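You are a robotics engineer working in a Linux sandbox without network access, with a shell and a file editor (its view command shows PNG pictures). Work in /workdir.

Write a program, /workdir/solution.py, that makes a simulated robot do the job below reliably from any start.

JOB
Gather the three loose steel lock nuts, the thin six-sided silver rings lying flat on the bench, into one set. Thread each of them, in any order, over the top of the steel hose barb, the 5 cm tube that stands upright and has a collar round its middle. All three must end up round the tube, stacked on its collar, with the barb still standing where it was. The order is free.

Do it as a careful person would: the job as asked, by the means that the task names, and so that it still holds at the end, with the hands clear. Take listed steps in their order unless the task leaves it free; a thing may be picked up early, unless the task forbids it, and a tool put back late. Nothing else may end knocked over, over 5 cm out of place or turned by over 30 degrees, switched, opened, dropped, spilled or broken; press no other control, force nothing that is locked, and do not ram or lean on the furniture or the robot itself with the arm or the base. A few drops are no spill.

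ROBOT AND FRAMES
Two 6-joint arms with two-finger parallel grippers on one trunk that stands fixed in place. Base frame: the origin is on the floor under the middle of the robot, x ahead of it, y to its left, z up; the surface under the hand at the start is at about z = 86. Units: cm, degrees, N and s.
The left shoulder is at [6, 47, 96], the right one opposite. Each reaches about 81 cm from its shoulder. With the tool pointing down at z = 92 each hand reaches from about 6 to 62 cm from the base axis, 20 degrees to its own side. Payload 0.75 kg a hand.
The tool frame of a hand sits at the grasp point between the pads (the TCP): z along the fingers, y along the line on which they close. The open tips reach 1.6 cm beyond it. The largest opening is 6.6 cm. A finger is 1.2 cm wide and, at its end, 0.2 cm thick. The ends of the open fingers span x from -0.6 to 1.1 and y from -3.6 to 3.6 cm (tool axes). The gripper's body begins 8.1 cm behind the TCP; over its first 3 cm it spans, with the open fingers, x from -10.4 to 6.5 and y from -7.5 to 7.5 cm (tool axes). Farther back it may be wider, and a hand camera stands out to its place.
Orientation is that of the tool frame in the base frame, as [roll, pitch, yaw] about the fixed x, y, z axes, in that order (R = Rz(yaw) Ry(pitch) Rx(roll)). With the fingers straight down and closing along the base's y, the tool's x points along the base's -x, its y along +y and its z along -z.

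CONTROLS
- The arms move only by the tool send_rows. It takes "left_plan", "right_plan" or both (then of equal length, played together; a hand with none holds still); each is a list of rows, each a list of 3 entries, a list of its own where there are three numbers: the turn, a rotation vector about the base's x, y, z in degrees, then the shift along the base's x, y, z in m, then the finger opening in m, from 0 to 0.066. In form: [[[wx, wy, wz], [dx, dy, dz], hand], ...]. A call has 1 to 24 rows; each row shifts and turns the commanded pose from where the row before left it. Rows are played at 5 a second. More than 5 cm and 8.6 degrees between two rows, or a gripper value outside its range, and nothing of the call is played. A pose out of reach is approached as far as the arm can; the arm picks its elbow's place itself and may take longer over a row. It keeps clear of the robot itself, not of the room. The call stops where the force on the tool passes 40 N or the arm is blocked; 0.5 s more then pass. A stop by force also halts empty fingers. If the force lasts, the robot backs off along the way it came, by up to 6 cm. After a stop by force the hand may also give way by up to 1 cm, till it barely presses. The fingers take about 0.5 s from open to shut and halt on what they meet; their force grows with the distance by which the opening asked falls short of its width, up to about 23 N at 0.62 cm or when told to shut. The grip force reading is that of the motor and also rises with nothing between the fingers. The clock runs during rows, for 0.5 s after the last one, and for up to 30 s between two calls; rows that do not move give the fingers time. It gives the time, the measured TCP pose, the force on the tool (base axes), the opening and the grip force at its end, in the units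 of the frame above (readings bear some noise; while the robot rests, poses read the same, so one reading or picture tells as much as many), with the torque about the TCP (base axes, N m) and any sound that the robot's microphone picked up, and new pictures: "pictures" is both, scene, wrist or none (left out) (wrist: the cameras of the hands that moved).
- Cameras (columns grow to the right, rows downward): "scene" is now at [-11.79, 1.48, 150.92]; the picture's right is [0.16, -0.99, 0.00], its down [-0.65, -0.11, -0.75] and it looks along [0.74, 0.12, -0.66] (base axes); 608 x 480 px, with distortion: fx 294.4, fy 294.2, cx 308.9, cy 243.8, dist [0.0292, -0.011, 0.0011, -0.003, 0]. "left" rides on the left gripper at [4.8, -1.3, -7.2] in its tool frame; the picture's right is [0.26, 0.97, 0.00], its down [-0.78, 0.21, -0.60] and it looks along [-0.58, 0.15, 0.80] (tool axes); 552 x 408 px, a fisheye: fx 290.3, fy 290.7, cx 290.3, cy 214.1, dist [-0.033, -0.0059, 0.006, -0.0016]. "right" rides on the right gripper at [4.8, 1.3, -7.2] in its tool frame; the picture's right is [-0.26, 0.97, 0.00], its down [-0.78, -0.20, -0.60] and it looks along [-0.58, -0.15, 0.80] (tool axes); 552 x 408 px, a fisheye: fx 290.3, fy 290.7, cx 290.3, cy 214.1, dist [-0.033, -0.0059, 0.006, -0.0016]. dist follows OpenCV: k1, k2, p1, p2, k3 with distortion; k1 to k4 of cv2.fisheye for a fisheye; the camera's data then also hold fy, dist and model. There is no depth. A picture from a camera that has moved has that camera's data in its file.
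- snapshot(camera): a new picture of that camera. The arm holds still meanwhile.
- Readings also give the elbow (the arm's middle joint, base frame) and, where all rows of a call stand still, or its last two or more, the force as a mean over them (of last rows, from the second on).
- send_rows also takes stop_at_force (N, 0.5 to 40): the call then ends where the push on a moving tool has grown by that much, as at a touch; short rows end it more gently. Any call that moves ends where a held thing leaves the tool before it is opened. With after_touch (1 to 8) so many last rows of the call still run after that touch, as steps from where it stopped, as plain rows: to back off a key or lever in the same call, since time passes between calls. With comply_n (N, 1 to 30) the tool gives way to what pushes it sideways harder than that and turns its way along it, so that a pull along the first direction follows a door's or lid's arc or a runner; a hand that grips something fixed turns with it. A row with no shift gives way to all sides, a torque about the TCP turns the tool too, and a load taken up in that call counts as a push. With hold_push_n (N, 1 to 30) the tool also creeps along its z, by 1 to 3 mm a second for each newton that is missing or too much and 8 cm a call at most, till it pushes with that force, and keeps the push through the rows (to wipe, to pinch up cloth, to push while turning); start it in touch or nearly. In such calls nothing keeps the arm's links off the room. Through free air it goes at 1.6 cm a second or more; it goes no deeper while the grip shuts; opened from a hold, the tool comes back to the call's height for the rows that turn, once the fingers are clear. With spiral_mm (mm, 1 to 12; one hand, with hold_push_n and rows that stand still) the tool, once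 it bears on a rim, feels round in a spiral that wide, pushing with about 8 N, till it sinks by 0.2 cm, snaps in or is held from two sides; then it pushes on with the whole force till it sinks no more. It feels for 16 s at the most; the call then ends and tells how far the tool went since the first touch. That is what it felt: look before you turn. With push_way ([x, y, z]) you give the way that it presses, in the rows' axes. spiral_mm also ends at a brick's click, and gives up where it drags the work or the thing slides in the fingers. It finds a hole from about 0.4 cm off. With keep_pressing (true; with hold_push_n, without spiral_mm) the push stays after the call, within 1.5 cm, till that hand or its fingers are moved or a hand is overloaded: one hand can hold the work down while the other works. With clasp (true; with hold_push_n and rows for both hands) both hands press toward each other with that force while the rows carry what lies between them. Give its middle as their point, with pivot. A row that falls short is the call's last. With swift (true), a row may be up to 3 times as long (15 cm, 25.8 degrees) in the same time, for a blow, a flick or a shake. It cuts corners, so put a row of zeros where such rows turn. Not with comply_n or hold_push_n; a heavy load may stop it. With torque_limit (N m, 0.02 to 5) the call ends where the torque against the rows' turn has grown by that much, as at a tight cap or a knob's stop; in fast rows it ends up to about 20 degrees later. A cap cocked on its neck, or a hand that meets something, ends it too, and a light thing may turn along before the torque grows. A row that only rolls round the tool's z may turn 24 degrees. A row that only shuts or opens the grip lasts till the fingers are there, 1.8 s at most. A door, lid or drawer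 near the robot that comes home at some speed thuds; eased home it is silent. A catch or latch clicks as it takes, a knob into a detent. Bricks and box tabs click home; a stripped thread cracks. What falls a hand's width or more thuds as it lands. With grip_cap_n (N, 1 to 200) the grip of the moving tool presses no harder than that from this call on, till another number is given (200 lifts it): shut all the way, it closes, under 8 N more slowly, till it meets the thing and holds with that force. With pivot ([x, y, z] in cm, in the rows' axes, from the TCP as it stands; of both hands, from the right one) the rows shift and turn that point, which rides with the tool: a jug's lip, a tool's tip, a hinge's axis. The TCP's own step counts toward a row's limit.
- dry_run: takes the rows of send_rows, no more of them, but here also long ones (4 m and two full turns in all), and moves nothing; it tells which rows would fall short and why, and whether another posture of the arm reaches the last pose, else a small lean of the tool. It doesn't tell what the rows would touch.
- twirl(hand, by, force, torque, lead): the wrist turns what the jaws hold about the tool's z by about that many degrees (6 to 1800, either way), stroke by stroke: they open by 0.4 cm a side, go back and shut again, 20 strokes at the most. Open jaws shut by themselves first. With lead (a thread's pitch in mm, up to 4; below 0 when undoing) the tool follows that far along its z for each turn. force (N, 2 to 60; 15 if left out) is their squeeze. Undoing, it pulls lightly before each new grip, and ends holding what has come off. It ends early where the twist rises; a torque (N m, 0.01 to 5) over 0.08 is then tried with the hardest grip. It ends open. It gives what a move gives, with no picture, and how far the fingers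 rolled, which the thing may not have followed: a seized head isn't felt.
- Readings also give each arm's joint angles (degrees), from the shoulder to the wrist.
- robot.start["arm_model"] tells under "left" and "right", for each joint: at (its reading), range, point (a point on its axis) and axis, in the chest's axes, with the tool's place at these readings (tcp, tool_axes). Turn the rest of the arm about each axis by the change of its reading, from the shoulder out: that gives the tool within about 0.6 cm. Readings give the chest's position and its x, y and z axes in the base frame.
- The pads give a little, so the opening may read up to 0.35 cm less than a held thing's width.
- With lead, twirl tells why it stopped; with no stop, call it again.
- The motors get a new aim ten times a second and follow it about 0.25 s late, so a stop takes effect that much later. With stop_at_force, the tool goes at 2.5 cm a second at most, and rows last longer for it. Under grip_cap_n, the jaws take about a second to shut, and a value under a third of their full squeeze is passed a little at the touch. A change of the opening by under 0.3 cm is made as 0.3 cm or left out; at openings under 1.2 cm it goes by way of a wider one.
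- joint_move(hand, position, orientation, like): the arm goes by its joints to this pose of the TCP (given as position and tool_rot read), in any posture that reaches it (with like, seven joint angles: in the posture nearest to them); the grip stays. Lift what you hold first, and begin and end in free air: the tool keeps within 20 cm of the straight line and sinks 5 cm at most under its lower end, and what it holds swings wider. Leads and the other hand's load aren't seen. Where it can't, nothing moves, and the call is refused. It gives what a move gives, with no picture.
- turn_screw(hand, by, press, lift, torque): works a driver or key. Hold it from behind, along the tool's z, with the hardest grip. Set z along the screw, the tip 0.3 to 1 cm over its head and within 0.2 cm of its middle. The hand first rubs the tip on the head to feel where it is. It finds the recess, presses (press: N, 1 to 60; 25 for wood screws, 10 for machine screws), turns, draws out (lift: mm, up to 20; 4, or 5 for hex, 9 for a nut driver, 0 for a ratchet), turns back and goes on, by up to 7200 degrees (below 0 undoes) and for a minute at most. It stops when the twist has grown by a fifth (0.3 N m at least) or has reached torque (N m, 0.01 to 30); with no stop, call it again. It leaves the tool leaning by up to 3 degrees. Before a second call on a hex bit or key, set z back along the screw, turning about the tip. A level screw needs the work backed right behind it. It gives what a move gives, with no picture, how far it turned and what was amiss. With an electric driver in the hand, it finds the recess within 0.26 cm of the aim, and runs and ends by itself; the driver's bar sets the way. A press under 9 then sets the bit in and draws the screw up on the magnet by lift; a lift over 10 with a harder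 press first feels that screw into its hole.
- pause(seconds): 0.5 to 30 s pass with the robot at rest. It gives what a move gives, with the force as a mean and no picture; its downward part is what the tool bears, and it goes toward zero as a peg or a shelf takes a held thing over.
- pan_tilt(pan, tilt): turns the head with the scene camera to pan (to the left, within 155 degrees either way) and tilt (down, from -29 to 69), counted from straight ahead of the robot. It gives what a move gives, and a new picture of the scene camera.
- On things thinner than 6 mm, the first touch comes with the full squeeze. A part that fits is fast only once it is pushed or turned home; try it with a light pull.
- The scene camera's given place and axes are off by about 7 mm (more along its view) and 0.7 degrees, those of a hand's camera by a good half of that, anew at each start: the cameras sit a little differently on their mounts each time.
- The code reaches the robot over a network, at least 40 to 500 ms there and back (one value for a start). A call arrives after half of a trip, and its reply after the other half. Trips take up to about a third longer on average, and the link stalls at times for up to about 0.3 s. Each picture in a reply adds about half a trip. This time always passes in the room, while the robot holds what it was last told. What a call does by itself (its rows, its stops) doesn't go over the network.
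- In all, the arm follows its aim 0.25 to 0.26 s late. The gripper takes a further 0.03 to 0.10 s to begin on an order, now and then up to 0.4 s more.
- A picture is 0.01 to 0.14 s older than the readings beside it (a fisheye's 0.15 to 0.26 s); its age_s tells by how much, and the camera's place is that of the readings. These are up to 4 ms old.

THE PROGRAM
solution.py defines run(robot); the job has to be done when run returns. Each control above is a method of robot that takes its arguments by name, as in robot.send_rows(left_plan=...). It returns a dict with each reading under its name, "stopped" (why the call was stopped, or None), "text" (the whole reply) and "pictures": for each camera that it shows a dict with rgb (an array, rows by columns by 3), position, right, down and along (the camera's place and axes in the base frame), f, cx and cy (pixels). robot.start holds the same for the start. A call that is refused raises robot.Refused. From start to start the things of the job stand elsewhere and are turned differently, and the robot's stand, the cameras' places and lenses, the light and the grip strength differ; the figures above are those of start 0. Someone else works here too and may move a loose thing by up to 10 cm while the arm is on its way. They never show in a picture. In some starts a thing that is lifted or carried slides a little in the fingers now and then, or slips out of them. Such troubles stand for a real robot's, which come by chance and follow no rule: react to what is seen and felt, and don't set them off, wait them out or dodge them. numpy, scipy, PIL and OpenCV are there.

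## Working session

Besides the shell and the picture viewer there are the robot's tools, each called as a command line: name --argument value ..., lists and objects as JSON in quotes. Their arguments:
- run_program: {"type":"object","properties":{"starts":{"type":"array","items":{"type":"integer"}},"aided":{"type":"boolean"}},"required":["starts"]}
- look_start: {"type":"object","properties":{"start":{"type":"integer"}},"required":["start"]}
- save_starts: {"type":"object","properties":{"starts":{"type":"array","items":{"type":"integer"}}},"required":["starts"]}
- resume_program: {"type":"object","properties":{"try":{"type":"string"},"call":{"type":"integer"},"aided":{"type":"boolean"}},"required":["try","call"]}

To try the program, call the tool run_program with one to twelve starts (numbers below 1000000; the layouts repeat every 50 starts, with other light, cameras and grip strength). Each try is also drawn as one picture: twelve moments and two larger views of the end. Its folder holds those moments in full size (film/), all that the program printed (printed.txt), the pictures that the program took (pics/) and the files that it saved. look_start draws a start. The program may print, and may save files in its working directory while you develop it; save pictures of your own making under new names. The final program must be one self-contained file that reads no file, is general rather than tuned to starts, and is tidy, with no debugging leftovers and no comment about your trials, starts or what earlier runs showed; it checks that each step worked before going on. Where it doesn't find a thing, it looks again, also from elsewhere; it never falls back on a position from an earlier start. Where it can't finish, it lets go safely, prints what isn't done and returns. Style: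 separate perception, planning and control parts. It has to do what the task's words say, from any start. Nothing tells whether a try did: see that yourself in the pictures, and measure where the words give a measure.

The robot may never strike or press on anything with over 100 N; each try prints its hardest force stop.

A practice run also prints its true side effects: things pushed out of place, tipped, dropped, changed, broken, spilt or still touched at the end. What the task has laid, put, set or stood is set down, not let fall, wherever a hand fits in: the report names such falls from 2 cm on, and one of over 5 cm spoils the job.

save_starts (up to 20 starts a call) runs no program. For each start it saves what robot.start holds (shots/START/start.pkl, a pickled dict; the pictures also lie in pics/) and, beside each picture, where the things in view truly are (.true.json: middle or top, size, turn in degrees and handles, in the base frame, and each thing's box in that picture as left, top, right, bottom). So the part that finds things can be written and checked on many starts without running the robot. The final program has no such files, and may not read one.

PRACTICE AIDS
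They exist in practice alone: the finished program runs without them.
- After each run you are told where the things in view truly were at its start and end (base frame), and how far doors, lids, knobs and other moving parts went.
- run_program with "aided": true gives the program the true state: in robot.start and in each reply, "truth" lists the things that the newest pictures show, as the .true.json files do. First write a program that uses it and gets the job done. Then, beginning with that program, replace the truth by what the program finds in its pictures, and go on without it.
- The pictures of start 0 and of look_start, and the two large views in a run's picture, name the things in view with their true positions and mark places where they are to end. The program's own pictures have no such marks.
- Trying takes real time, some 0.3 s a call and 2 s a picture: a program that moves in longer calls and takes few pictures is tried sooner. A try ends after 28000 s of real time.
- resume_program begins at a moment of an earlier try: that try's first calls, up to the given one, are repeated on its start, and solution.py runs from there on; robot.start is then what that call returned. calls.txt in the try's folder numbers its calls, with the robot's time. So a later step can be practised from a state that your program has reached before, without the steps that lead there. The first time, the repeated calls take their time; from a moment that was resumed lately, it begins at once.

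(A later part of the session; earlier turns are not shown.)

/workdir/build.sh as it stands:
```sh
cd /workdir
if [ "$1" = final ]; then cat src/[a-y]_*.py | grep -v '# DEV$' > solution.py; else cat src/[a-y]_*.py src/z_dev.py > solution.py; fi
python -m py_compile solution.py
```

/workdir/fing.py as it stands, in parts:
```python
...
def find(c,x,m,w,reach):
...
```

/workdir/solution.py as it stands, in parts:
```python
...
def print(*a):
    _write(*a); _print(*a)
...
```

```bash
cd /workdir && for d in runs/01[1-4]_*; do echo "== $d"; grep -B2 "left the tool\|slipped" $d/notes.txt | cut -c1-200; done
```

```text
== runs/011_start6
== runs/012_start50
== runs/012_start57
== runs/012_start72
== runs/012_start77
== runs/013_start52
== runs/013_start60
       bore [ 31.98 -12.62  91.1 ] 1.2103044986724854 [ 0.12 -0.05 -0.03] 1.0
       hold -0.055258924574782146 0.030617350330847323 -0.05206750278268817 0.002780747992468751 1.0
Trying again: the right arm was stopped: stopped in row 4 (right hand): the held thing left the tool; the commanded pose is now the measured one.
== runs/013_start66
== runs/013_start70
 339.1 r pick       tip [27.64  2.03 87.7 ] miss [-0.06 -0.14 -0.36] q [ 0.03 -0.27 -0.16 -0.03 -0.06  0.2 ] w 1.72 [-0.9, -1.5, -9.7]
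 341.8 r rise       tip [27.6   1.99 93.98] miss [-0.04 -0.05 -0.32] q [ 0.02 -0.28 -0.1  -0.09 -0.01  0.34] w 1.72 [-0.9, -2.0, -9.7]
Trying again: the right arm was stopped: stopped in row 9 (right hand): the held thing left the tool; the commanded pose is now the measured one.
== runs/013_start76
 183.5 l pick       tip [39.5 17.9 86.1] miss [ 0.11 -0.06  0.24] q [ 0.08  0.17  0.16 -0.21 -0.11  0.01] w 3.31 [-4.1, 1.5, 7.4]
 190.1 l pick       tip [39.28 17.95 87.87] miss [-0.11 -0.01 -0.19] q [-0.01 -0.12 -0.3  -0.4   0.26  0.53] w 1.75 [0.0, 0.2, -10.0]
Trying again: the left arm was stopped: stopped in row 9 (left hand): the held thing left the tool; the commanded pose is now the measured one.
--
 270.7 r settle     tip [33.5  -0.32 86.61] miss [-0.07 -0.   -0.1 ] q [-0.13 -0.16  0.04  0.16 -0.15  0.11] w 3.27 [1.7, 3.0, 2.9]
 272.5 r pick       tip [33.79 -0.3  86.24] miss [0.21 0.02 0.38] q [ 0.23  0.26  0.29 -0.13 -0.16  0.24] w 3.31 [-1.2, 0.8, 9.9]
Trying again: the right arm was stopped: stopped in row 6 (right hand): the held thing left the tool; the commanded pose is now the measured one.
== runs/013_start79
== runs/014_start52
 187.0 l LOOK 33 thread off [ 0.    0.23  0.27 -3.    2.19  0.02] None  w 1.71 [('nut', 28.0, 13.8, 94.8, 0)]
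       bore [29.08 10.79 91.1 ] 1.35090970993042 [-0.1  -0.03 -0.02] 1.0
Trying again: the left arm was stopped: stopped in row 5 (left hand): the held thing left the tool; the commanded pose is now the measured one.
== runs/014_start64
== runs/014_start75
 222.1 l pick       tip [49.52 13.23 86.93] miss [-0.12  0.08 -0.93] q [-0.08 -0.88 -0.09  0.27  0.15  0.04] w 1.72 [0.3, -1.7, -8.1]
 224.8 l rise       tip [49.61 13.35 93.42] miss [ 0.09  0.12 -0.88] q [ 0.16 -0.96  0.05  0.01  0.03  0.33] w 1.72 [-0.5, -1.3, -8.4]
Trying again: the left arm was stopped: stopped in row 10 (left hand): the held thing left the tool; the commanded pose is now the measured one.
--
 332.5 l pick       tip [36.06 -0.8  87.83] miss [-0.04 -0.03 -0.03] q [ 0.13 -0.06 -0.1  -0.67  0.04  0.52] w 1.72 [0.3, 0.1, -8.5]
 335.0 l rise       tip [35.81 -0.98 94.22] miss [-0.25 -0.17 -0.08] q [-0.29 -0.14  0.09 -0.05 -0.07  0.13] w 1.72 [0.2, -0.2, -7.7]
Trying again: the left arm was stopped: stopped in row 9 (left hand): the held thing left the tool; the commanded pose is now the measured one.
== runs/014_start76
 253.4 l pick       tip [39.3  18.09 87.75] miss [ 0.01  0.01 -0.11] q [-0.05 -0.09 -0.09  0.07  0.25 -0.1 ] w 1.71 [0.6, 0.1, -9.1]
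 255.9 l rise       tip [39.34 18.03 94.3 ] miss [ 0.05 -0.06  0.  ] q [-0.16 -0.2   0.39  0.41 -0.23 -0.23] w 1.71 [0.4, -0.2, -9.2]
Trying again: the left arm was stopped: stopped in row 6 (left hand): the held thing left the tool; the commanded pose is now the measured one.
--
 370.0 r pick       tip [35.23  4.07 86.15] miss [0.07 0.21 0.29] q [-0.12 -0.07  0.55  0.33 -0.14  0.21] w 3.34 [4.2, 10.3, 10.3]
 376.6 r pick       tip [35.19  3.85 87.49] miss [ 0.04 -0.01 -0.37] q [ 0.03 -0.29 -0.17  0.07  0.32  0.03] w 1.71 [0.5, -0.4, -8.5]
Trying again: the right arm was stopped: stopped in row 6 (right hand): the held thing left the tool; the commanded pose is now the measured one.grep: runs/011_start6/notes.txt: No such file or directory
grep: runs/012_start50/notes.txt: No such file or directory
grep: runs/012_start57/notes.txt: No such file or directory
grep: runs/012_start72/notes.txt: No such file or directory
grep: runs/012_start77/notes.txt: No such file or directory
```

```bash
cd /workdir && sed -n 108,130p runs/014_start75/notes.txt | cut -c1-260; echo; sed -n 180,196p runs/014_start75/notes.txt | cut -c1-260; ls runs/015_start75 runs/015_start75/film
```

```text
 204.7 l travel     tip [49.6  12.94 94.  ] miss [-0.09 -0.13 -0.3 ] q [-0.24 -0.03 -0.46  0.18  0.5  -0.05] w 3.31 [-20.7, 11.1, -4.3]
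 206.8 l approach   tip [49.74 12.99 89.54] miss [ 0.05 -0.08 -0.02] q [-0.2  -0.11  0.29  0.44  0.03 -0.43] w 3.31 [3.1, -2.0, 5.6]
 207.7 l LOOK 33 approach off [-0.   -0.15  0.07  1.93  0.05 -0.74] ((62, 60), 0.12) [ 0.   -0.   -0.    0.03  0.02 -0.02] w 3.31 [('nut', 50.1, 13.7, 86.2, 0)]
       seen [([49.69, 13.03], 0.36, 0.125, 5)]
 210.1 l approach   tip [49.7  13.15 87.15] miss [ 0.    0.09 -0.11] q [ 0.12  0.07 -0.38 -0.12  0.26 -0.07] w 3.31 [-1.4, 1.5, 4.5]
 211.0 l LOOK 34 approach off [-0.   -0.14  0.07  1.93  0.06 -0.74] ((104, 90), 0.11) [-0.01  0.01 -0.    0.01 -0.02 -0.01] w 3.31 [('nut', 50.1, 13.7, 86.2, 0)]
       seen [([49.63, 13.12], 0.28, 0.188, 4)]
 213.2 l settle     tip [49.65 13.14 86.73] miss [ 0.01 -0.   -0.14] q [-0.   -0.09 -0.1  -0.    0.19  0.07] w 3.31 [-20.2, 10.9, -0.7]
 215.3 l pick       tip [49.68 13.09 86.11] miss [ 0.04 -0.05  0.24] q [-0.04  0.19  0.13  0.05 -0.08 -0.15] w 3.31 [7.1, -2.0, 7.1]
 222.1 l pick       tip [49.52 13.23 86.93] miss [-0.12  0.08 -0.93] q [-0.08 -0.88 -0.09  0.27  0.15  0.04] w 1.72 [0.3, -1.7, -8.1]
 224.8 l rise       tip [49.61 13.35 93.42] miss [ 0.09  0.12 -0.88] q [ 0.16 -0.96  0.05  0.01  0.03  0.33] w 1.72 [-0.5, -1.3, -8.4]
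Trying again: the left arm was stopped: stopped in row 10 (left hand): the held thing left the tool; the commanded pose is now the measured one.
 234.0 l travel     tip [41.7  19.9  95.75] miss [ 0.22 -0.38  1.45] q [-0.23  1.16  0.93 -0.03 -0.33 -0.21] w 6.59 [13.6, -7.4, 0.7]
 234.8 l LOOK 35 inspect off [-0.   -0.13  0.08  1.94  0.05 -0.75] ((46, 45), 0.1) [-0.    0.    0.01 -0.    0.03  0.01] w 6.59 [('nut', 42.8, 19.2, 86.2, 0), ('arb', 43.6, 17.4, 88.6, 0), ('nut', 43.5, 17.3, 88.6, 0)]
       seen [([42.42, 18.61], 0.36, 0.07, -6)]
       guess [43.28 16.75 91.1 ]
 237.1 l travel     tip [38.99 18.82 95.05] miss [ 0.17 -0.24  0.69] q [-0.18  0.52  0.47  0.12  0.07 -0.33] w 6.59 [12.1, -7.4, -0.8]
 238.0 l LOOK 36 look_from off [-0.   -0.13  0.09  1.94  0.05 -0.75] ((198, 195), 0.12) [-0.03 -0.01  0.01  0.   -0.01  0.01] w 6.59 []
       bore [43.22 16.76 91.1 ] 2.0821025371551514 [-0.    0.01 -0.05] 1.0
 240.0 l travel     tip [44.1  21.67 94.96] miss [-0.12 -0.01  0.59] q [-0.11  0.9  -0.17  0.1  -0.05 -0.24] w 6.59 [-12.9, 5.6, -3.3]
 240.9 l LOOK 37 look_from off [-0.   -0.14  0.09  1.94  0.02 -0.75] ((164, 160), 0.11) [ 0.02  0.02 -0.02  0.01 -0.02 -0.03] w 6.59 [('nut', 42.8, 19.2, 86.2, 0)]
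       bore [43.3  16.74 91.1 ] 1.4208886623382568 [-0.1   0.05 -0.04] 1.0
       grip left [42.42 18.61 86.  ] 294.46927300324904 27.0 0.0 21.723741228559945 0.8993189051547809

 317.5 l LOOK 48 approach off [-0.   -0.2   0.08  1.88  0.04 -0.66] ((116, 116), 0.14) [-0.    0.   -0.01 -0.01 -0.01  0.01] w 3.28 [('nut', 36.7, -0.3, 86.2, 0)]
       seen [([36.08, -0.75], 0.46, 0.092, 21)]
 320.0 l approach   tip [35.93 -0.66 87.26] miss [-0.15  0.07 -0.  ] q [-0.13  0.25 -0.4   0.16  0.13 -0.01] w 3.28 [1.8, -1.6, 6.2]
 320.9 l LOOK 49 approach off [ 0.   -0.2   0.07  1.89  0.03 -0.67] ((144, 142), 0.15) [ 0.   -0.01  0.02  0.02 -0.02  0.  ] w 3.28 [('nut', 36.7, -0.3, 86.2, 0)]
       seen [([36.09, -0.79], 0.36, 0.156, 22)]
 323.0 l settle     tip [36.15 -0.74 86.9 ] miss [0.06 0.03 0.04] q [ 0.16  0.07 -0.13 -0.38  0.11  0.67] w 3.28 [-6.2, 7.3, 3.1]
 325.3 l pick       tip [36.05 -0.69 86.16] miss [-0.04  0.08  0.3 ] q [ 0.14  0.39 -0.17 -0.35 -0.28  0.25] w 3.24 [-5.0, 8.5, 9.1]
 332.5 l pick       tip [36.06 -0.8  87.83] miss [-0.04 -0.03 -0.03] q [ 0.13 -0.06 -0.1  -0.67  0.04  0.52] w 1.72 [0.3, 0.1, -8.5]
 335.0 l rise       tip [35.81 -0.98 94.22] miss [-0.25 -0.17 -0.08] q [-0.29 -0.14  0.09 -0.05 -0.07  0.13] w 1.72 [0.2, -0.2, -7.7]
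Trying again: the left arm was stopped: stopped in row 9 (left hand): the held thing left the tool; the commanded pose is now the measured one.
 352.5 l travel     tip [40.56 17.81 94.77] miss [ 0.16 -0.17  0.47] q [-0.49 -0.89  1.97  0.76 -2.34 -0.31] w 6.59 [-2.0, 4.1, 3.4]
 353.4 l LOOK 50 inspect off [ 0.   -0.2   0.07  1.89  0.03 -0.67] None  w 6.59 [('nut', 43.5, 17.3, 89.0, 0), ('arb', 43.6, 17.4, 88.6, 0), ('nut', 43.5, 17.3, 88.6, 0)]
       seen []
Trying again: no nut lies where one was expected.
 356.6 l travel     tip [41.43 17.8  99.49] miss [-0.01  0.08  0.43] q [-0.47  0.17  0.49  1.22 -1.   -0.88] w 6.59 [10.0, -11.8, 2.2]
 357.5 l LOOK 51 look_from off [ 0.   -0.19  0.08  1.89  0.04 -0.68] ((108, 105), 0.11) [ 0.01 -0.02  0.01  0.    0.04 -0.02] w 6.59 [('nut', 43.5, 17.3, 89.0, 0), ('arb', 43.6, 17.4, 88.6, 0), ('nut', 43.5, 17.3, 88.6, 0)]
 361.6 l travel     tip [42.21 10.26 94.51] miss [-0.03  0.02  0.21] q [-0.22 -0.12  0.53  0.37 -0.91  0.12] w 6.59 [-8.6, 13.0, -2.8]
runs/015_start75:
calls.txt
film
film.png
printed.txt
solution.py

runs/015_start75/film:
00_0s.png
01_19s.png
02_31s.png
03_50s.png
04_62s.png
05_96s.png
06_108s.png
07_130s.png
08_148s.png
09_174s.png
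10_198s.png
11_231s.png
```

```bash
cd /workdir && awk '$2>336 && $2<356' runs/013_start70/calls.txt; echo; awk '$2>250 && $2<266' runs/014_start76/calls.txt; grep -A4 "left the tool" runs/013_start70/notes.txt runs/014_start76/notes.txt | cut -c1-250; cat > stub.py <<'E'
def run(robot):
    print(robot.start["text"][-160:])
    robot.pause(seconds=2)
E
cp stub.py solution.py
```

```text
162 337.1 s send_rows
163 339.1 s send_rows
164 341.8 s send_rows
165 345.0 s send_rows
166 348.0 s send_rows
167 349.5 s send_rows
168 355.3 s send_rows

125 251.6 s send_rows
126 253.4 s send_rows
127 255.9 s send_rows
128 258.3 s send_rows
129 261.1 s send_rows
130 265.1 s send_rows
runs/013_start70/notes.txt:Trying again: the right arm was stopped: stopped in row 9 (right hand): the held thing left the tool; the commanded pose is now the measured one.
runs/013_start70/notes.txt- 360.6 r travel     tip [34.14 -0.03 95.31] miss [0.15 0.1  1.01] q [-0.4  -0.37  2.21  1.11 -2.32  0.36] w 6.60 [-7.3, -21.6, -4.1]
runs/013_start70/notes.txt- 361.6 r LOOK 41 inspect off [-0.   -0.11  0.09  0.87  1.04 -2.95] ((36, 36), 0.15) [ 0.07 -0.01 -0.    0.04 -0.02 -0.02] w 6.60 [('nut', 34.2, -0.1, 86.2, 0)]
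runs/013_start70/notes.txt-       seen [([43.09, -10.14], 0.22, 0.044, -5), ([33.71, 0.01], 0.2, 0.049, 2)]
runs/013_start70/notes.txt-       grip right [33.71  0.01 86.  ] 1.5542142113128745 27.0 9.693177863415357 9.546894566836116
--
runs/014_start76/notes.txt:Trying again: the left arm was stopped: stopped in row 6 (left hand): the held thing left the tool; the commanded pose is now the measured one.
runs/014_start76/notes.txt- 265.1 l travel     tip [ 27.03  36.01 103.46] miss [ 0.04 -0.01  1.39] q [-0.67  1.86  1.15  0.82 -0.16 -0.85] w 3.31 [9.3, -3.2, 3.7]
runs/014_start76/notes.txt- 271.5 r travel     tip [32.34  7.7  93.85] miss [-0.06  0.06 -0.45] q [ 0.1  -0.23 -0.53 -0.69  0.63  0.71] w 6.61 [-11.4, -19.1, -3.0]
runs/014_start76/notes.txt- 272.4 r LOOK 37 inspect off [ 0.    0.1  -0.03 -2.74  1.74 -3.6 ] ((77, 72), 0.3) [ 0.01  0.03  0.02  0.01 -0.    0.01] w 6.61 [('nut', 34.8, 4.4, 86.2, 0)]
runs/014_start76/notes.txt-       seen [([33.82, -0.31], 0.33, 0.105, 30), ([35.13, 3.87], 0.28, 0.09, -1)]
--
runs/014_start76/notes.txt:Trying again: the right arm was stopped: stopped in row 6 (right hand): the held thing left the tool; the commanded pose is now the measured one.
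runs/014_start76/notes.txt- 383.8 r rise       tip [35.52  4.29 95.34] miss [0.22 0.31 1.04] q [ 0.02  0.14  1.53  0.22 -0.35  0.4 ] w 3.31 [1.0, 0.2, -8.5]
runs/014_start76/notes.txt- 386.6 r travel     tip [35.36  4.27 95.06] miss [0.09 0.28 0.76] q [-0.    0.12  1.14 -0.05 -0.22  0.11] w 6.61 [10.2, 26.8, 3.0]
runs/014_start76/notes.txt- 387.4 r LOOK 51 inspect off [ 0.    0.06  0.17 -2.49  1.66 -3.77] ((80, 79), 0.17) [ 0.02 -0.    0.01  0.    0.01 -0.02] w 6.61 [('nut', 34.8, 4.6, 86.2, 0)]
runs/014_start76/notes.txt-       seen [([35.16, 3.93], 0.31, 0.088, -2)]
```

resume_program --try "013_start70" --call 165 --aided true

```text
start 70: the program ran to its end; ended at 348 s after 1 calls; force stops 0; side effects: lock nut was dropped, not set down; picture: runs/017_start70/film.png
truly, at the start (base frame, cm): steel lock nut middle [45.1, 20.9, 86.2], turned 59.0 degrees; steel hose barb middle [44.3, -6.8, 88.6], turned 87.0 degrees; steel lock nut middle [31.0, -6.2, 86.2], turned 132.0 degrees; steel lock nut middle [35.7, 16.8, 86.2], turned -179.0 degrees; bronze bush middle [58.3, -4.0, 86.5], turned -90.0 degrees; blue plastic cradle middle [59.4, -6.6, 86.4], turned -113.0 degrees; parts scale tare button middle [53.9, 26.0, 87.9], slid to -0.0 (shut 0.0, open 0.2); threaded brass nipple middle [62.1, -7.7, 86.9], turned 178.0 degrees; white flanged bearing middle [60.9, -2.1, 86.4], turned -90.0 degrees; white plastic roller middle [62.4, -4.7, 86.5], turned -68.0 degrees; brass nozzle middle [59.8, -29.1, 87.1], turned 164.0 degrees; brass fork contact middle [62.5, 1.8, 86.6], turned -166.0 degrees; nickel pipe union middle [63.8, -0.4, 86.7], turned 173.0 degrees; green tray for passed parts middle [57.5, -32.5, 87.1], turned -90.0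 degrees; brass nozzle middle [65.6, -8.4, 86.7], turned -171.0 degrees; threaded nickel sleeve middle [65.3, -4.8, 86.7], turned -174.0 degrees
truly, at the end (base frame, cm): steel lock nut middle [34.2, -0.1, 86.2], turned 1.0 degrees; steel hose barb middle [44.3, -6.8, 88.6], turned 87.0 degrees; steel lock nut middle [44.3, -6.8, 88.6], turned 121.0 degrees; steel lock nut middle [43.5, -10.3, 86.2], turned 115.0 degrees; bronze bush middle [58.3, -4.0, 86.5], turned -90.0 degrees; blue plastic cradle middle [59.4, -6.6, 86.4], turned -113.0 degrees; threaded brass nipple middle [62.1, -7.7, 86.9], turned 178.0 degrees; white flanged bearing middle [60.9, -2.1, 86.4], turned -90.0 degrees; white plastic roller middle [62.4, -4.7, 86.5], turned -68.0 degrees; brass nozzle middle [65.6, -8.4, 86.7], turned -171.0 degrees; threaded nickel sleeve middle [65.3, -4.8, 86.7], turned -174.0 degrees; nickel pipe union middle [63.8, -0.4, 86.7], turned 173.0 degrees; brass fork contact middle [62.5, 1.8, 86.6], turned -166.0 degrees; brass nozzle middle [59.8, -29.1, 87.1], turned 164.0 degrees; green tray for passed parts middle [57.5, -32.5, 87.1], turned -90.0 degrees; slotted brass collet middle [69.5, -8.6, 86.6], turned -93.0 degrees
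truly, parts that move: parts scale tare button slides from 0 (shut) to 2 (open) mm: -0 at the start, -0 to -0 on the way, -0 at the end
1.0, 0.0], [0.0, 0.0, 1.0]]
head pan, tilt: [-6.7, 62.5]
stopped in row 9 (right hand): the held thing left the tool; the commanded pose is now the measured one
```

```bash
cd /workdir && sh build.sh; sed -n '196,260p' runs/014_start75/notes.txt | cut -c1-270; cat runs/014_start75/printed.txt
```

```text
 361.6 l travel     tip [42.21 10.26 94.51] miss [-0.03  0.02  0.21] q [-0.22 -0.12  0.53  0.37 -0.91  0.12] w 6.59 [-8.6, 13.0, -2.8]
 362.5 l LOOK 52 inspect off [ 0.   -0.17  0.11  1.88  0.05 -0.72] ((99, 93), 0.14) [-0.02  0.03  0.   -0.01  0.02  0.02] w 6.59 [('nut', 42.7, 10.7, 86.2, 0)]
       seen [([42.18, 10.19], 0.35, 0.064, 10)]
       guess [43.4 16.8 91.1]
 365.9 l travel     tip [38.77 15.23 94.57] miss [-0.    0.38  0.21] q [-0.07  0.58 -0.48  1.05 -0.27 -1.08] w 6.59 [9.0, -12.8, 0.4]
 366.8 l LOOK 53 look_from off [ 0.   -0.16  0.13  1.86  0.05 -0.71] ((130, 124), 0.13) [-0.01 -0.    0.02 -0.    0.   -0.02] w 6.59 []
       bore [43.25 16.84 91.1 ] 1.6544344425201416 [-0.02 -0.02 -0.03] 1.0
 368.7 l travel     tip [40.25 20.58 94.51] miss [ 0.03 -0.1   0.14] q [-0.23 -0.04  0.29  0.38 -0.31 -0.66] w 6.59 [9.5, -12.2, 0.1]
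 369.6 l LOOK 54 look_from off [ 0.   -0.18  0.13  1.88  0.06 -0.7 ] ((148, 140), 0.12) [ 0.01  0.01 -0.01 -0.01 -0.    0.03] w 6.59 []
       bore [43.24 16.82 91.1 ] 2.5067496299743652 [-0.    0.01 -0.06] 1.0
       grip left [42.18 10.19 86.  ] 9.508389821161254 27.0 0.0 13.007482949486693 2.779247196787031
 374.8 l travel     tip [42.22 10.15 94.39] miss [ 0.06 -0.04  0.09] q [-0.   -0.3   0.67 -0.03 -0.63  0.52] w 3.31 [-9.8, 15.3, -2.6]
 376.9 l approach   tip [42.14 10.24 89.85] miss [-0.02  0.05  0.29] q [-0.09  0.1   0.37  0.09 -0.77  0.06] w 3.31 [1.4, -2.1, 5.8]
 377.8 l LOOK 55 approach off [-0.   -0.19  0.13  1.88  0.08 -0.72] ((63, 62), 0.13) [ 0.01 -0.01  0.   -0.01  0.03 -0.02] w 3.31 [('nut', 42.7, 10.7, 86.2, 0)]
       seen [([42.26, 10.25], 0.39, 0.061, 8)]
 380.4 l approach   tip [42.17 10.33 87.42] miss [-0.07  0.08  0.16] q [ 0.08  0.21  0.09 -0.44 -0.41  0.27] w 3.31 [0.9, -3.3, 5.5]
 381.3 l LOOK 56 approach off [-0.   -0.19  0.13  1.87  0.08 -0.72] ((141, 125), 0.14) [ 0.    0.01  0.   -0.   -0.    0.02] w 3.31 [('nut', 42.7, 10.7, 86.2, 0)]
       seen [([42.22, 10.17], 0.41, 0.088, 8)]
 384.4 l settle     tip [42.13 10.29 86.83] miss [-0.07  0.12 -0.03] q [ 0.09  0.1  -0.13 -0.31 -0.12  0.07] w 3.31 [2.2, -1.3, 6.4]
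 385.7 l settle     tip [42.18 10.09 86.8 ] miss [-0.02 -0.08 -0.04] q [-0.03  0.02 -0.13  0.    0.32 -0.08] w 3.31 [-3.5, 5.2, 3.5]
 387.0 l settle     tip [42.16 10.14 86.78] miss [-0.04 -0.03 -0.02] q [-0.05  0.03 -0.1   0.04  0.13  0.33] w 3.31 [-4.3, 9.4, 0.3]
 389.1 l pick       tip [42.26 10.24 86.13] miss [0.06 0.07 0.27] q [-0.01  0.3  -0.06  0.32 -0.17 -0.24] w 3.31 [-0.4, -3.0, 10.4]
 396.0 l pick       tip [42.14 10.42 87.07] miss [-0.06  0.25 -0.79] q [-0.02 -0.73 -0.4   0.46  0.17 -0.29] w 1.72 [1.5, -1.7, -7.5]
 398.7 l rise       tip [42.16 10.44 93.59] miss [ 0.03  0.02 -0.71] q [-0.01 -0.81 -0.04  0.16  0.11  0.2 ] w 1.72 [0.9, 0.5, -8.5]
 400.6 l travel     tip [39.47 17.71 94.54] miss [0.03 0.01 0.24] q [-0.07  0.54 -0.5   0.62  0.68 -0.98] w 1.72 [9.2, -11.6, -0.1]
 401.5 l LOOK 57 thread off [-0.   -0.19  0.13  1.87  0.09 -0.73] ((46, 46), 0.12) [-0.01  0.   -0.   -0.02 -0.01 -0.01] w 1.72 [('nut', 39.8, 18.2, 94.4, 1)]
       bore [43.22 16.8  91.1 ] 2.1188721656799316 [ 0.01  0.04 -0.04] 1.0
 403.6 l thread     tip [40.52 17.43 92.65] miss [-0.07 -0.07  0.19] q [-0.1   0.28 -0.04 -0.09  0.   -0.67] w 1.72 [-9.0, 8.4, 0.8]
 404.5 l LOOK 58 thread off [ 0.   -0.19  0.14  1.88  0.1  -0.73] ((138, 137), 0.09) [ 0.   -0.   -0.01  0.    0.04 -0.  ] w 1.72 [('nut', 43.5, 17.3, 89.0, 0), ('arb', 43.6, 17.4, 88.6, 0), ('nut', 40.9, 17.9, 92.6, 1), ('nut', 43.5, 17.3, 88.6, 0)]
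       bore [43.26 16.77 91.1 ] 2.1204071044921875 [-0.05  0.07 -0.04] 1.0
       hold -0.0048847204100156225 -0.042489563226426705 -0.03993697348871309 -0.03254840777589487 1.0
 406.5 l settle     tip [43.15 17.13 91.91] miss [-0.03  0.32 -0.16] q [ 0.15  0.19 -0.61  0.42  0.21 -0.55] w 1.72 [-8.8, 8.5, 1.3]
 407.8 l settle     tip [43.16 16.79 91.97] miss [-0.02 -0.02  0.05] q [-0.09  0.02  0.09  0.09 -0.19  0.05] w 1.72 [-9.3, 9.9, -1.0]
 408.7 l LOOK 59 thread off [-0.   -0.18  0.14  1.87  0.1  -0.73] ((113, 110), 0.1) [ 0.01  0.02  0.   -0.01 -0.01  0.01] w 1.72 [('nut', 43.5, 17.3, 89.0, 0), ('arb', 43.6, 17.4, 88.6, 0), ('nut', 43.5, 17.3, 91.8, 0), ('nut', 43.5, 17.3, 88.6, 0)]
       likeness 0.9320070650244003 [(array([43.35, 16.84, 91.1 ]), 1.415708303451538)]
 410.5 l settle     tip [43.24 16.82 91.73] miss [0.06 0.01 0.16] q [ 0.07  0.16  0.03 -0.    0.05  0.27] w 1.72 [0.7, -1.8, 6.1]
 412.4 l enter      tip [43.16 16.9  91.  ] miss [-0.02  0.1   0.03] q [-0.06  0.17 -0.26  0.48  0.08 -0.56] w 1.72 [-0.1, 1.0, 4.7]
 414.3 l enter      tip [43.15 16.87 90.46] miss [-0.03  0.06  0.1 ] q [ 0.12  0.3  -0.28 -0.2   0.28  0.21] w 1.72 [-0.7, -2.2, 5.9]
 415.2 l LOOK 60 enter off [ 0.   -0.18  0.14  1.87  0.1  -0.73] ((147, 139), 0.1) [-0.01 -0.   -0.   -0.    0.01 -0.  ] w 1.72 [('nut', 43.5, 17.3, 89.0, 0), ('arb', 43.6, 17.4, 88.6, 0), ('nut', 43.5, 17.4, 90.3, 0), ('nut', 43.5, 17.3, 88.6, 0)]
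       enter [-0.04  0.07 -0.74] [(array([ 0.13, -0.15,  0.74]), 1.458751916885376)]
 417.5 l seat       tip [43.15 16.8  89.92] miss [-0.03 -0.01  0.06] q [ 0.04  0.09  0.02 -0.31 -0.05  0.05] w 1.72 [2.2, -1.9, 5.5]
 418.4 l LOOK 61 seat off [ 0.   -0.19  0.14  1.87  0.1  -0.73] ((159, 145), 0.1) [ 0.01 -0.01  0.01  0.02 -0.02 -0.02] w 1.72 [('nut', 43.5, 17.3, 89.0, 1), ('arb', 43.6, 17.4, 88.6, 1), ('nut', 43.5, 17.3, 89.8, 1), ('nut', 43.5, 17.3, 88.6, 1)]
 423.3 l seat       tip [43.14 16.66 92.45] miss [-0.04 -0.15 -0.02] q [-0.09  0.04 -0.16 -0.09  0.45 -0.21] w 3.31 [0.9, -0.5, -8.2]
       guess [43.21 16.84 91.1 ]
 426.1 l rise       tip [43.22 16.73 94.23] miss [ 0.01 -0.01 -0.07] q [ 0.   -0.15  0.11 -0.02 -0.1  -0.02] w 6.59 [1.1, -0.5, -8.0]
 427.6 l travel     tip [38.7  14.63 94.7 ] miss [ 0.12 -0.28  0.34] q [-0.32 -0.04  0.52  0.63 -0.09 -0.74] w 6.59 [10.7, -12.3, -2.2]
 428.5 l LOOK 62 look_from off [ 0.   -0.2   0.14  1.88  0.09 -0.72] ((104, 104), 0.1) [-0.01  0.01 -0.   -0.01  0.    0.01] w 6.59 []
       bore [43.21 16.86 91.1 ] 1.8202829360961914 [-0.   -0.02 -0.04] 1.0
 430.6 l travel     tip [40.18 20.89 94.51] miss [0.14 0.16 0.15] q [ 0.31  0.2  -0.01 -0.04  0.05  0.45] w 6.59 [9.8, -11.3, -0.4]
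 431.4 l LOOK 63 look_from off [ 0.   -0.19  0.13  1.85  0.09 -0.72] ((143, 142), 0.12) [-0.01  0.02 -0.   -0.01 -0.04 -0.01] w 6.59 []
       bore [43.2  16.83 91.1 ] 2.596216917037964 [-0.01  0.01 -0.06] 1.0
All three nuts are on the barb.
 436.5 l travel     tip [ 26.9   35.88 102.65] miss [-0.08 -0.12  0.59] q [-0.25  0.86  0.43 -0.14 -0.17  0.15] w 6.59 [7.1, -6.6, 2.8]
Trying again: no nut lies where one was expected.
Trying again: the left arm was stopped: stopped in row 10 (left hand): the held thing left the tool; the commanded pose is now the measured one.
Trying again: the left arm was stopped: stopped in row 9 (left hand): the held thing left the tool; the commanded pose is now the measured one.
Trying again: no nut lies where one was expected.
All three nuts are on the barb.
```

```bash
cd /workdir && sed -n '60,104p;130,176p' runs/014_start75/notes.txt | grep -v " bore \|seen" | cut -c1-270
```

```text
 124.9 l travel     tip [27.3   3.91 94.23] miss [-0.13  0.01 -0.07] q [-0.17 -0.15  0.09  0.   -0.3   0.14] w 3.31 [-3.9, 14.0, -2.4]
 127.0 l approach   tip [27.48  3.92 89.69] miss [0.05 0.03 0.13] q [ 0.15  0.08  0.2  -0.3  -0.23  0.15] w 3.31 [0.1, -2.3, 5.7]
 127.9 l LOOK 21 approach off [-0.   -0.17  0.05  1.9   0.04 -0.61] ((101, 100), 0.12) [-0.01  0.   -0.   -0.   -0.    0.  ] w 3.31 [('nut', 28.0, 4.3, 86.2, 0)]
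 130.3 l approach   tip [27.52  3.91 87.31] miss [0.03 0.01 0.04] q [ 0.03  0.1  -0.1   0.05  0.11  0.16] w 3.31 [1.5, -2.4, 6.6]
 131.2 l LOOK 22 approach off [-0.   -0.17  0.05  1.9   0.04 -0.61] ((121, 117), 0.16) [-0.01  0.   -0.   -0.02 -0.01 -0.02] w 3.31 [('nut', 28.0, 4.3, 86.2, 0)]
 133.5 l settle     tip [27.41  3.84 86.84] miss [ 0.02 -0.   -0.03] q [ 0.   -0.1   0.11  0.03 -0.11 -0.06] w 3.31 [1.0, -0.1, 6.1]
 135.6 l pick       tip [27.36  3.65 86.15] miss [-0.03 -0.19  0.29] q [-0.15  0.03  0.52  0.04 -0.44  0.11] w 3.35 [0.0, -6.4, 10.9]
 142.6 l pick       tip [27.32  3.9  87.56] miss [-0.07  0.06 -0.31] q [-0.08 -0.12 -0.46  0.17  0.46 -0.08] w 1.72 [-0.8, -0.6, -8.3]
 145.2 l rise       tip [27.33  4.16 94.12] miss [ 0.02  0.26 -0.18] q [ 0.18  0.18 -0.56 -0.19  0.15  0.06] w 1.72 [1.2, 0.2, -8.8]
 147.7 l travel     tip [39.69 17.68 94.81] miss [ 0.3  -0.12  0.51] q [ 0.15 -0.02  0.98 -0.13 -0.63  0.36] w 1.72 [8.9, -12.6, 0.5]
 148.6 l LOOK 23 thread off [-0.   -0.17  0.05  1.9   0.04 -0.61] None  w 1.72 [('nut', 40.1, 18.2, 94.8, 1)]
 150.5 l thread     tip [40.55 17.42 92.56] miss [-0.08 -0.01  0.09] q [-0.09  0.18 -0.06 -0.01 -0.08 -0.05] w 1.72 [-0.3, -0.2, 4.3]
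 151.4 l LOOK 24 thread off [-0.   -0.17  0.05  1.91  0.05 -0.61] ((138, 138), 0.1) [ 0.01  0.01 -0.01 -0.01 -0.01 -0.01] w 1.72 [('arb', 43.6, 17.4, 88.6, 0), ('nut', 41.0, 18.0, 92.5, 1)]
       hold 0.08423977167936593 -0.03339208735487688 -0.03460008790356147 -0.02879730388097467 1.0
 153.4 l settle     tip [43.12 16.88 91.92] miss [-0.03  0.08 -0.14] q [ 0.02 -0.07 -0.16  0.07  0.04 -0.09] w 1.72 [-9.9, 8.5, -0.5]
 154.3 l LOOK 25 thread off [-0.   -0.16  0.07  1.9   0.06 -0.61] ((112, 107), 0.11) [-0.    0.02 -0.01 -0.    0.01  0.03] w 1.72 [('arb', 43.6, 17.4, 88.6, 0), ('nut', 43.6, 17.4, 91.9, 1)]
       likeness 0.952727277971621 [(array([43.33, 16.79, 91.1 ]), 1.4309887886047363)]
 156.1 l settle     tip [43.16 16.76 91.67] miss [ 0.01 -0.04  0.1 ] q [ 0.07  0.13  0.01 -0.28  0.1   0.47] w 1.72 [1.5, -0.8, 6.7]
 158.0 l enter      tip [43.13 16.77 90.91] miss [-0.01 -0.03 -0.05] q [ 0.04  0.03 -0.18 -0.1   0.35  0.21] w 1.72 [1.5, -0.9, 5.9]
 159.7 l enter      tip [43.12 16.79 90.42] miss [-0.03 -0.01  0.06] q [-0.02  0.17 -0.19  0.08  0.23  0.13] w 1.72 [2.0, -2.2, 6.0]
 160.6 l LOOK 26 enter off [-0.   -0.16  0.07  1.9   0.04 -0.6 ] ((149, 139), 0.09) [-0.   -0.01  0.01  0.01 -0.02 -0.02] w 1.72 [('arb', 43.6, 17.4, 88.6, 0), ('nut', 43.5, 17.3, 90.4, 1)]
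       enter [-0.04 -0.01 -0.77] [(array([0.14, 0.06, 0.77]), 1.5161768198013306)]
 163.8 l seat       tip [43.08 16.78 88.95] miss [-0.07 -0.02 -0.12] q [-0.08 -0.05 -0.19  0.13  0.21 -0.16] w 1.72 [-1.1, 0.7, 6.5]
 164.6 l LOOK 27 seat off [-0.   -0.16  0.07  1.9   0.05 -0.61] ((150, 136), 0.13) [-0.01 -0.01 -0.01 -0.    0.02  0.02] w 1.72 [('arb', 43.6, 17.4, 88.6, 0), ('nut', 43.5, 17.3, 89.0, 1)]
 169.6 l seat       tip [43.05 16.82 92.28] miss [-0.09  0.02 -0.18] q [-0.06  0.08 -0.56  0.23  0.62 -0.24] w 3.31 [0.8, 0.1, -9.7]
       guess [43.26 16.8  91.1 ]
 172.3 l rise       tip [43.01 16.9  94.36] miss [-0.06  0.12  0.06] q [ 0.12  0.24 -0.16 -0.25 -0.1   0.11] w 6.59 [1.1, -0.8, -8.6]
 173.8 l travel     tip [38.76 14.66 94.45] miss [ 0.13 -0.22  0.09] q [-0.16 -0.27  0.43  0.37  0.   -0.64] w 6.59 [10.9, -12.7, 0.7]
 174.7 l LOOK 28 look_from off [-0.   -0.17  0.08  1.9   0.09 -0.62] ((106, 102), 0.09) [-0.    0.    0.02 -0.01  0.01 -0.03] w 6.59 []
 176.8 l travel     tip [40.02 20.59 94.52] miss [-0.07 -0.1   0.15] q [-0.27  0.19 -0.03  0.34 -0.02 -0.47] w 6.59 [10.3, -11.8, -0.4]
 177.6 l LOOK 29 look_from off [-0.   -0.16  0.05  1.9   0.12 -0.61] ((147, 142), 0.11) [-0.    0.02 -0.01  0.    0.01  0.02] w 6.59 []
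 190.5 l travel     tip [49.77 13.3  93.89] miss [ 0.11  0.22 -0.41] q [ 0.17 -0.33 -0.1   0.27  0.06  0.37] w 6.59 [-20.9, 9.8, -3.9]
 191.4 l LOOK 30 inspect off [-0.   -0.13  0.03  1.93  0.11 -0.71] ((103, 100), 0.16) [-0.01  0.01 -0.    0.03 -0.06 -0.01] w 6.59 [('nut', 50.1, 13.7, 86.2, 0)]
       guess [43.24 16.8  91.1 ]
 194.8 l travel     tip [38.9  19.27 94.46] miss [0.12 0.16 0.1 ] q [ 0.41  0.15 -0.07 -0.42 -0.03  0.62] w 6.59 [13.3, -6.7, -0.5]
 195.7 l LOOK 31 look_from off [-0.   -0.11  0.04  1.92  0.07 -0.73] ((104, 104), 0.13) [-0.01 -0.01  0.01 -0.04  0.02 -0.02] w 6.59 []
 197.6 l travel     tip [44.2  21.93 94.52] miss [0.03 0.2  0.16] q [ 0.25  0.21  0.06  0.09 -0.34  0.12] w 6.59 [-12.8, 5.7, -2.0]
       grip left [42.42 18.61 86.  ] 294.46927300324904 27.0 0.0 21.723741228559945 0.8993189051547809
 244.9 l travel     tip [42.21 19.43 94.58] miss [0.13 0.04 0.28] q [ 0.21  0.22  0.17 -0.21 -0.11 -0.09] w 3.31 [-1.2, 0.9, 3.5]
 247.2 l approach   tip [41.97 19.43 89.71] miss [-0.11  0.05  0.15] q [ 0.01  0.46 -0.44 -0.23  0.25  0.3 ] w 3.31 [2.0, -0.3, 5.9]
 248.2 l LOOK 38 approach off [-0.   -0.14  0.11  1.94  0.02 -0.76] ((103, 99), 0.15) [ 0.   -0.   -0.   -0.03 -0.02  0.04] w 3.31 [('nut', 42.8, 19.2, 86.2, 0), ('arb', 43.6, 17.4, 88.6, 0), ('nut', 43.5, 17.3, 88.6, 0)]
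 250.6 l approach   tip [42.05 19.28 87.28] miss [-0.1   0.04  0.02] q [-0.04  0.16 -0.16  0.13 -0.05 -0.04] w 3.31 [1.4, -0.5, 5.3]
 251.5 l LOOK 39 approach off [-0.   -0.14  0.1   1.94  0.01 -0.76] ((130, 121), 0.13) [-0.   -0.01  0.02  0.   -0.   -0.01] w 3.31 [('nut', 42.8, 19.2, 86.2, 0), ('arb', 43.6, 17.4, 88.6, 0), ('nut', 43.5, 17.3, 88.6, 0)]
 253.8 l settle     tip [42.09 18.99 86.7 ] miss [-0.1   0.04 -0.16] q [-0.09 -0.07 -0.18  0.19  0.12 -0.11] w 3.31 [-8.8, 7.4, 2.6]
 255.1 l settle     tip [42.32 18.93 86.73] miss [ 0.13 -0.02  0.02] q [ 0.05 -0.04 -0.01 -0.24  0.35  0.13] w 3.31 [-4.0, 2.8, 4.2]
 256.4 l settle     tip [42.32 18.85 87.04] miss [ 0.13 -0.1   0.31] q [-0.01  0.21  0.31  0.09 -0.18 -0.42] w 3.31 [2.0, -1.0, -9.2]
 257.6 l settle     tip [42.15 18.89 87.19] miss [-0.04 -0.06  0.18] q [-0.02  0.22  0.   -0.18 -0.13  0.05] w 3.31 [6.3, -4.9, -6.7]
 258.9 l settle     tip [42.17 18.97 87.03] miss [-0.02  0.02  0.01] q [-0.05  0.12 -0.19  0.02  0.25  0.11] w 3.31 [2.3, -0.9, 6.3]
 261.4 l pick       tip [42.43 18.67 86.11] miss [0.03 0.11 0.25] q [ 0.13  0.34  0.07  0.36 -0.39 -0.34] w 3.28 [-10.7, 9.1, 8.3]
 268.5 l pick       tip [42.05 19.12 88.05] miss [ 0.05 -0.17  0.19] q [-0.17  0.03  0.35  0.17 -0.21 -0.19] w 1.72 [12.0, -8.2, -4.9]
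 271.0 l rise       tip [42.26 19.09 94.32] miss [ 0.21 -0.03  0.02] q [ 0.14 -0.28  0.38 -0.08 -0.05 -0.06] w 1.72 [1.5, -0.8, -9.1]
 272.3 l travel     tip [41.62 20.25 94.6 ] miss [ 0.06 -0.17  0.3 ] q [-0.22  0.14  0.36  0.24 -0.1  -0.59] w 1.72 [12.2, -8.3, -2.0]
 273.2 l LOOK 40 thread off [-0.   -0.15  0.1   1.94 -0.01 -0.77] ((93, 93), 0.09) [ 0.   -0.   -0.01  0.    0.   -0.01] w 1.72 [('nut', 42.0, 20.8, 94.7, 1)]
 275.2 l thread     tip [41.88 19.35 92.09] miss [-0.14  0.11 -0.38] q [-0.06 -0.22 -0.32  0.25  0.08 -0.09] w 1.72 [0.7, 0.1, 6.4]
 276.1 l LOOK 41 thread off [-0.   -0.15  0.1   1.94 -0.01 -0.77] ((143, 143), 0.1) [ 0.   -0.01 -0.    0.   -0.01 -0.01] w 1.72 [('nut', 42.2, 19.9, 92.1, 1), ('arb', 43.6, 17.4, 88.6, 0), ('nut', 43.5, 17.3, 88.6, 0)]
       hold 0.049899231836892224 -0.03890495108263002 -0.047464764903840106 0.0017390030164054532 0.9583333134651184
 278.2 l settle     tip [42.86 17.03 91.75] miss [-0.28  0.18 -0.32] q [-0.1  -0.02 -0.38  0.47 -0.28 -0.5 ] w 1.72 [-10.1, 8.5, 0.4]
 279.5 l settle     tip [43.08 16.88 91.86] miss [-0.06  0.03 -0.05] q [ 0.18 -0.02 -0.09 -0.56 -0.15  0.61] w 1.72 [-9.5, 5.6, 1.5]
 280.4 l LOOK 42 thread off [-0.   -0.15  0.09  1.95 -0.01 -0.76] ((135, 131), 0.11) [ 0.   -0.02  0.01 -0.01  0.03  0.02] w 1.72 [('nut', 43.5, 17.4, 91.9, 0), ('arb', 43.6, 17.4, 88.6, 0), ('nut', 43.5, 17.3, 88.6, 0)]
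       likeness 0.9760378385758336 [(array([43.38, 16.75, 91.1 ]), 1.0058932304382324)]
 282.1 l settle     tip [43.16 16.95 91.49] miss [ 0.02  0.1  -0.07] q [ 0.21 -0.01 -0.16 -0.37  0.06  0.66] w 1.72 [2.2, 0.4, 6.3]
 283.4 l settle     tip [43.11 16.9  91.4 ] miss [-0.03  0.05 -0.09] q [ 0.04 -0.06 -0.06  0.   -0.04  0.32] w 1.72 [-10.7, 7.1, 0.7]
 285.1 l enter      tip [43.2  16.84 91.08] miss [ 0.06 -0.    0.12] q [ 0.03  0.1   0.05 -0.01  0.03  0.15] w 1.72 [1.1, -0.6, 5.1]
 287.0 l enter      tip [43.23 16.84 90.45] miss [ 0.09 -0.01  0.09] q [0.04 0.04 0.08 0.01 0.07 0.12] w 1.72 [2.1, -0.2, 6.7]
 287.9 l LOOK 43 enter off [-0.   -0.15  0.09  1.95 -0.   -0.76] ((163, 160), 0.11) [-0.    0.02 -0.01  0.03 -0.03 -0.03] w 1.72 [('nut', 43.6, 17.4, 90.5, 1), ('arb', 43.6, 17.4, 88.6, 0), ('nut', 43.5, 17.3, 88.6, 0)]
       enter [ 0.07 -0.01 -0.75] [(array([ 0.1 , -0.03,  0.75]), 1.0512083768844604)]
 290.7 l seat       tip [43.16 16.81 89.48] miss [ 0.02 -0.03  0.02] q [-0.08  0.01  0.02  0.15  0.1  -0.02] w 1.72 [1.3, -0.2, 6.3]
 291.6 l LOOK 44 seat off [-0.   -0.15  0.09  1.95 -0.   -0.76] ((179, 163), 0.1) [ 0.   -0.   -0.    0.01  0.01 -0.01] w 1.72 [('nut', 43.5, 17.3, 89.5, 1), ('arb', 43.6, 17.4, 88.6, 0), ('nut', 43.5, 17.3, 88.6, 0)]
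 296.5 l seat       tip [43.24 16.79 92.46] miss [ 0.1  -0.06 -0.  ] q [-0.01 -0.05 -0.03 -0.1   0.39  0.18] w 3.28 [-0.1, -0.6, -9.4]
       guess [43.21 16.8  91.1 ]
 299.3 l rise       tip [43.53 16.85 94.38] miss [0.2  0.01 0.08] q [ 0.   -0.17  0.42  0.47 -0.11 -0.48] w 6.55 [-0.3, -0.7, -8.1]
 300.8 l travel     tip [38.86 19.   94.68] miss [ 0.11 -0.11  0.32] q [-0.11  0.13  0.43  0.3  -0.19 -0.46] w 6.55 [12.6, -7.5, -0.6]
 301.6 l LOOK 45 look_from off [-0.   -0.15  0.09  1.95 -0.   -0.75] ((114, 114), 0.09) [-0.01  0.    0.   -0.01  0.01 -0.  ] w 6.55 []
 303.4 l travel     tip [43.9  21.79 94.16] miss [-0.24  0.07 -0.21] q [-0.04  0.07 -0.42 -0.05 -0.07 -0.01] w 6.55 [-11.3, 4.9, -1.0]
 304.3 l LOOK 46 look_from off [-0.   -0.16  0.1   1.92 -0.   -0.74] ((162, 157), 0.14) [ 0.02  0.01 -0.01 -0.02 -0.03  0.04] w 6.55 []
 310.0 l travel     tip [36.31 -0.92 93.8 ] miss [ 0.25 -0.14 -0.5 ] q [ 0.24 -0.62 -0.08 -0.63  0.76  0.61] w 6.55 [-11.7, 15.6, -3.3]
 310.9 l LOOK 47 inspect off [-0.   -0.2   0.08  1.88  0.04 -0.67] ((99, 88), 0.19) [ 0.   -0.03  0.   -0.01  0.06  0.01] w 6.55 [('nut', 36.7, -0.3, 86.2, 0)]
```

```bash
cd /workdir && for f in runs/011*/printed.txt runs/012*/printed.txt runs/013*/notes.txt runs/014*/notes.txt; do python - "$f" <<'E'
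import sys,re
L=open(sys.argv[1]).read().split('\n')
for i,l in enumerate(L):
    if 'left the tool' in l or 'slipped' in l:
        print('==',sys.argv[1],l[:80])
        prev=[x for x in L[:i] if ' tip ' in x][-1]; print('   ',prev[:70])
        for x in [x for x in L[i:] if 'LOOK' in x and 'nut' in x][:1]: print('   ',x[:25],x[x.find(" w "):][:200])
        b=[x for x in L if "'arb'" in x]; print('    barb',re.findall(r"\('arb'[^)]*\)",b[-1]) if b else None)
E
done
```

```text
== runs/012_start72/printed.txt Trying again: the right arm was stopped: stopped in row 7 (right hand): the held
     273.5 r rise       tip [21.24 -0.65 94.04] miss [-0.03 -0.06 -0.26] q
     282.3 r LOOK 41 look_fro  w 6.58 [('nut', 27.9, -10.3, 86.2, 0)]
    barb ["('arb', 32.8, -13.7, 88.6, 0)"]
== runs/012_start72/printed.txt Trying again: the right arm was stopped: stopped in row 6 (right hand): the held
     300.0 r pick       tip [27.59 -9.95 86.12] miss [0.04 0.04 0.25] q [-
     320.9 r LOOK 46 sight of  w 6.58 [('nut', 27.7, -10.3, 86.2, 0)]
    barb ["('arb', 32.8, -13.7, 88.6, 0)"]
== runs/012_start77/printed.txt Trying again: the right arm was stopped: stopped in row 12 (right hand): the hel
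     227.9 r rise       tip [ 36.12 -21.25  93.79] miss [-0.22 -0.36 -0.51
     327.1 r LOOK 53 sight of  w 6.60 [('nut', 30.2, 1.5, 86.2, 0)]
    barb ["('arb', 27.3, 9.9, 88.6, 4)"]
== runs/013_start60/notes.txt Trying again: the right arm was stopped: stopped in row 4 (right hand): the held
     132.8 r thread     tip [ 31.38 -15.4   92.42] miss [-0.14 -0.05 -0.04
     144.9 r LOOK 24 inspect   w 6.56 [('nut', 43.1, -2.1, 86.2, 0)]
    barb ["('arb', 32.1, -13.1, 88.6, 1)"]
== runs/013_start70/notes.txt Trying again: the right arm was stopped: stopped in row 9 (right hand): the held
     341.8 r rise       tip [27.6   1.99 93.98] miss [-0.04 -0.05 -0.32] q
     361.6 r LOOK 41 inspect   w 6.60 [('nut', 34.2, -0.1, 86.2, 0)]
    barb ["('arb', 44.3, -6.8, 88.6, 0)"]
== runs/013_start76/notes.txt Trying again: the left arm was stopped: stopped in row 9 (left hand): the held t
     190.1 l pick       tip [39.28 17.95 87.87] miss [-0.11 -0.01 -0.19] q
     199.1 l LOOK 32 inspect   w 6.61 [('nut', 40.3, 18.4, 86.2, 0)]
    barb ["('arb', 39.6, -11.5, 88.6, 0)"]
== runs/013_start76/notes.txt Trying again: the right arm was stopped: stopped in row 6 (right hand): the held
     272.5 r pick       tip [33.79 -0.3  86.24] miss [0.21 0.02 0.38] q [ 
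     288.4 r LOOK 39 inspect   w 6.61 [('nut', 33.0, 0.5, 86.2, 0)]
    barb ["('arb', 39.6, -11.5, 88.6, 0)"]
== runs/014_start52/notes.txt Trying again: the left arm was stopped: stopped in row 5 (left hand): the held t
     186.2 l travel     tip [27.73 14.49 94.83] miss [-0.01 -0.15  0.53] q
     204.9 r LOOK 35 inspect   w 6.61 [('nut', 32.1, -25.8, 86.2, 0)]
    barb ["('arb', 29.2, 10.1, 88.6, 0)"]
== runs/014_start75/notes.txt Trying again: the left arm was stopped: stopped in row 10 (left hand): the held 
     224.8 l rise       tip [49.61 13.35 93.42] miss [ 0.09  0.12 -0.88] q
     234.8 l LOOK 35 inspect   w 6.59 [('nut', 42.8, 19.2, 86.2, 0), ('arb', 43.6, 17.4, 88.6, 0), ('nut', 43.5, 17.3, 88.6, 0)]
    barb ["('arb', 43.6, 17.4, 88.6, 1)"]
== runs/014_start75/notes.txt Trying again: the left arm was stopped: stopped in row 9 (left hand): the held t
     335.0 l rise       tip [35.81 -0.98 94.22] miss [-0.25 -0.17 -0.08] q
     353.4 l LOOK 50 inspect   w 6.59 [('nut', 43.5, 17.3, 89.0, 0), ('arb', 43.6, 17.4, 88.6, 0), ('nut', 43.5, 17.3, 88.6, 0)]
    barb ["('arb', 43.6, 17.4, 88.6, 1)"]
== runs/014_start76/notes.txt Trying again: the left arm was stopped: stopped in row 6 (left hand): the held t
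     255.9 l rise       tip [39.34 18.03 94.3 ] miss [ 0.05 -0.06  0.  ] q
     272.4 r LOOK 37 inspect   w 6.61 [('nut', 34.8, 4.4, 86.2, 0)]
    barb ["('arb', 39.6, -11.5, 88.6, 1)"]
== runs/014_start76/notes.txt Trying again: the right arm was stopped: stopped in row 6 (right hand): the held
     376.6 r pick       tip [35.19  3.85 87.49] miss [ 0.04 -0.01 -0.37] q
     387.4 r LOOK 51 inspect   w 6.61 [('nut', 34.8, 4.6, 86.2, 0)]
    barb ["('arb', 39.6, -11.5, 88.6, 1)"]
```

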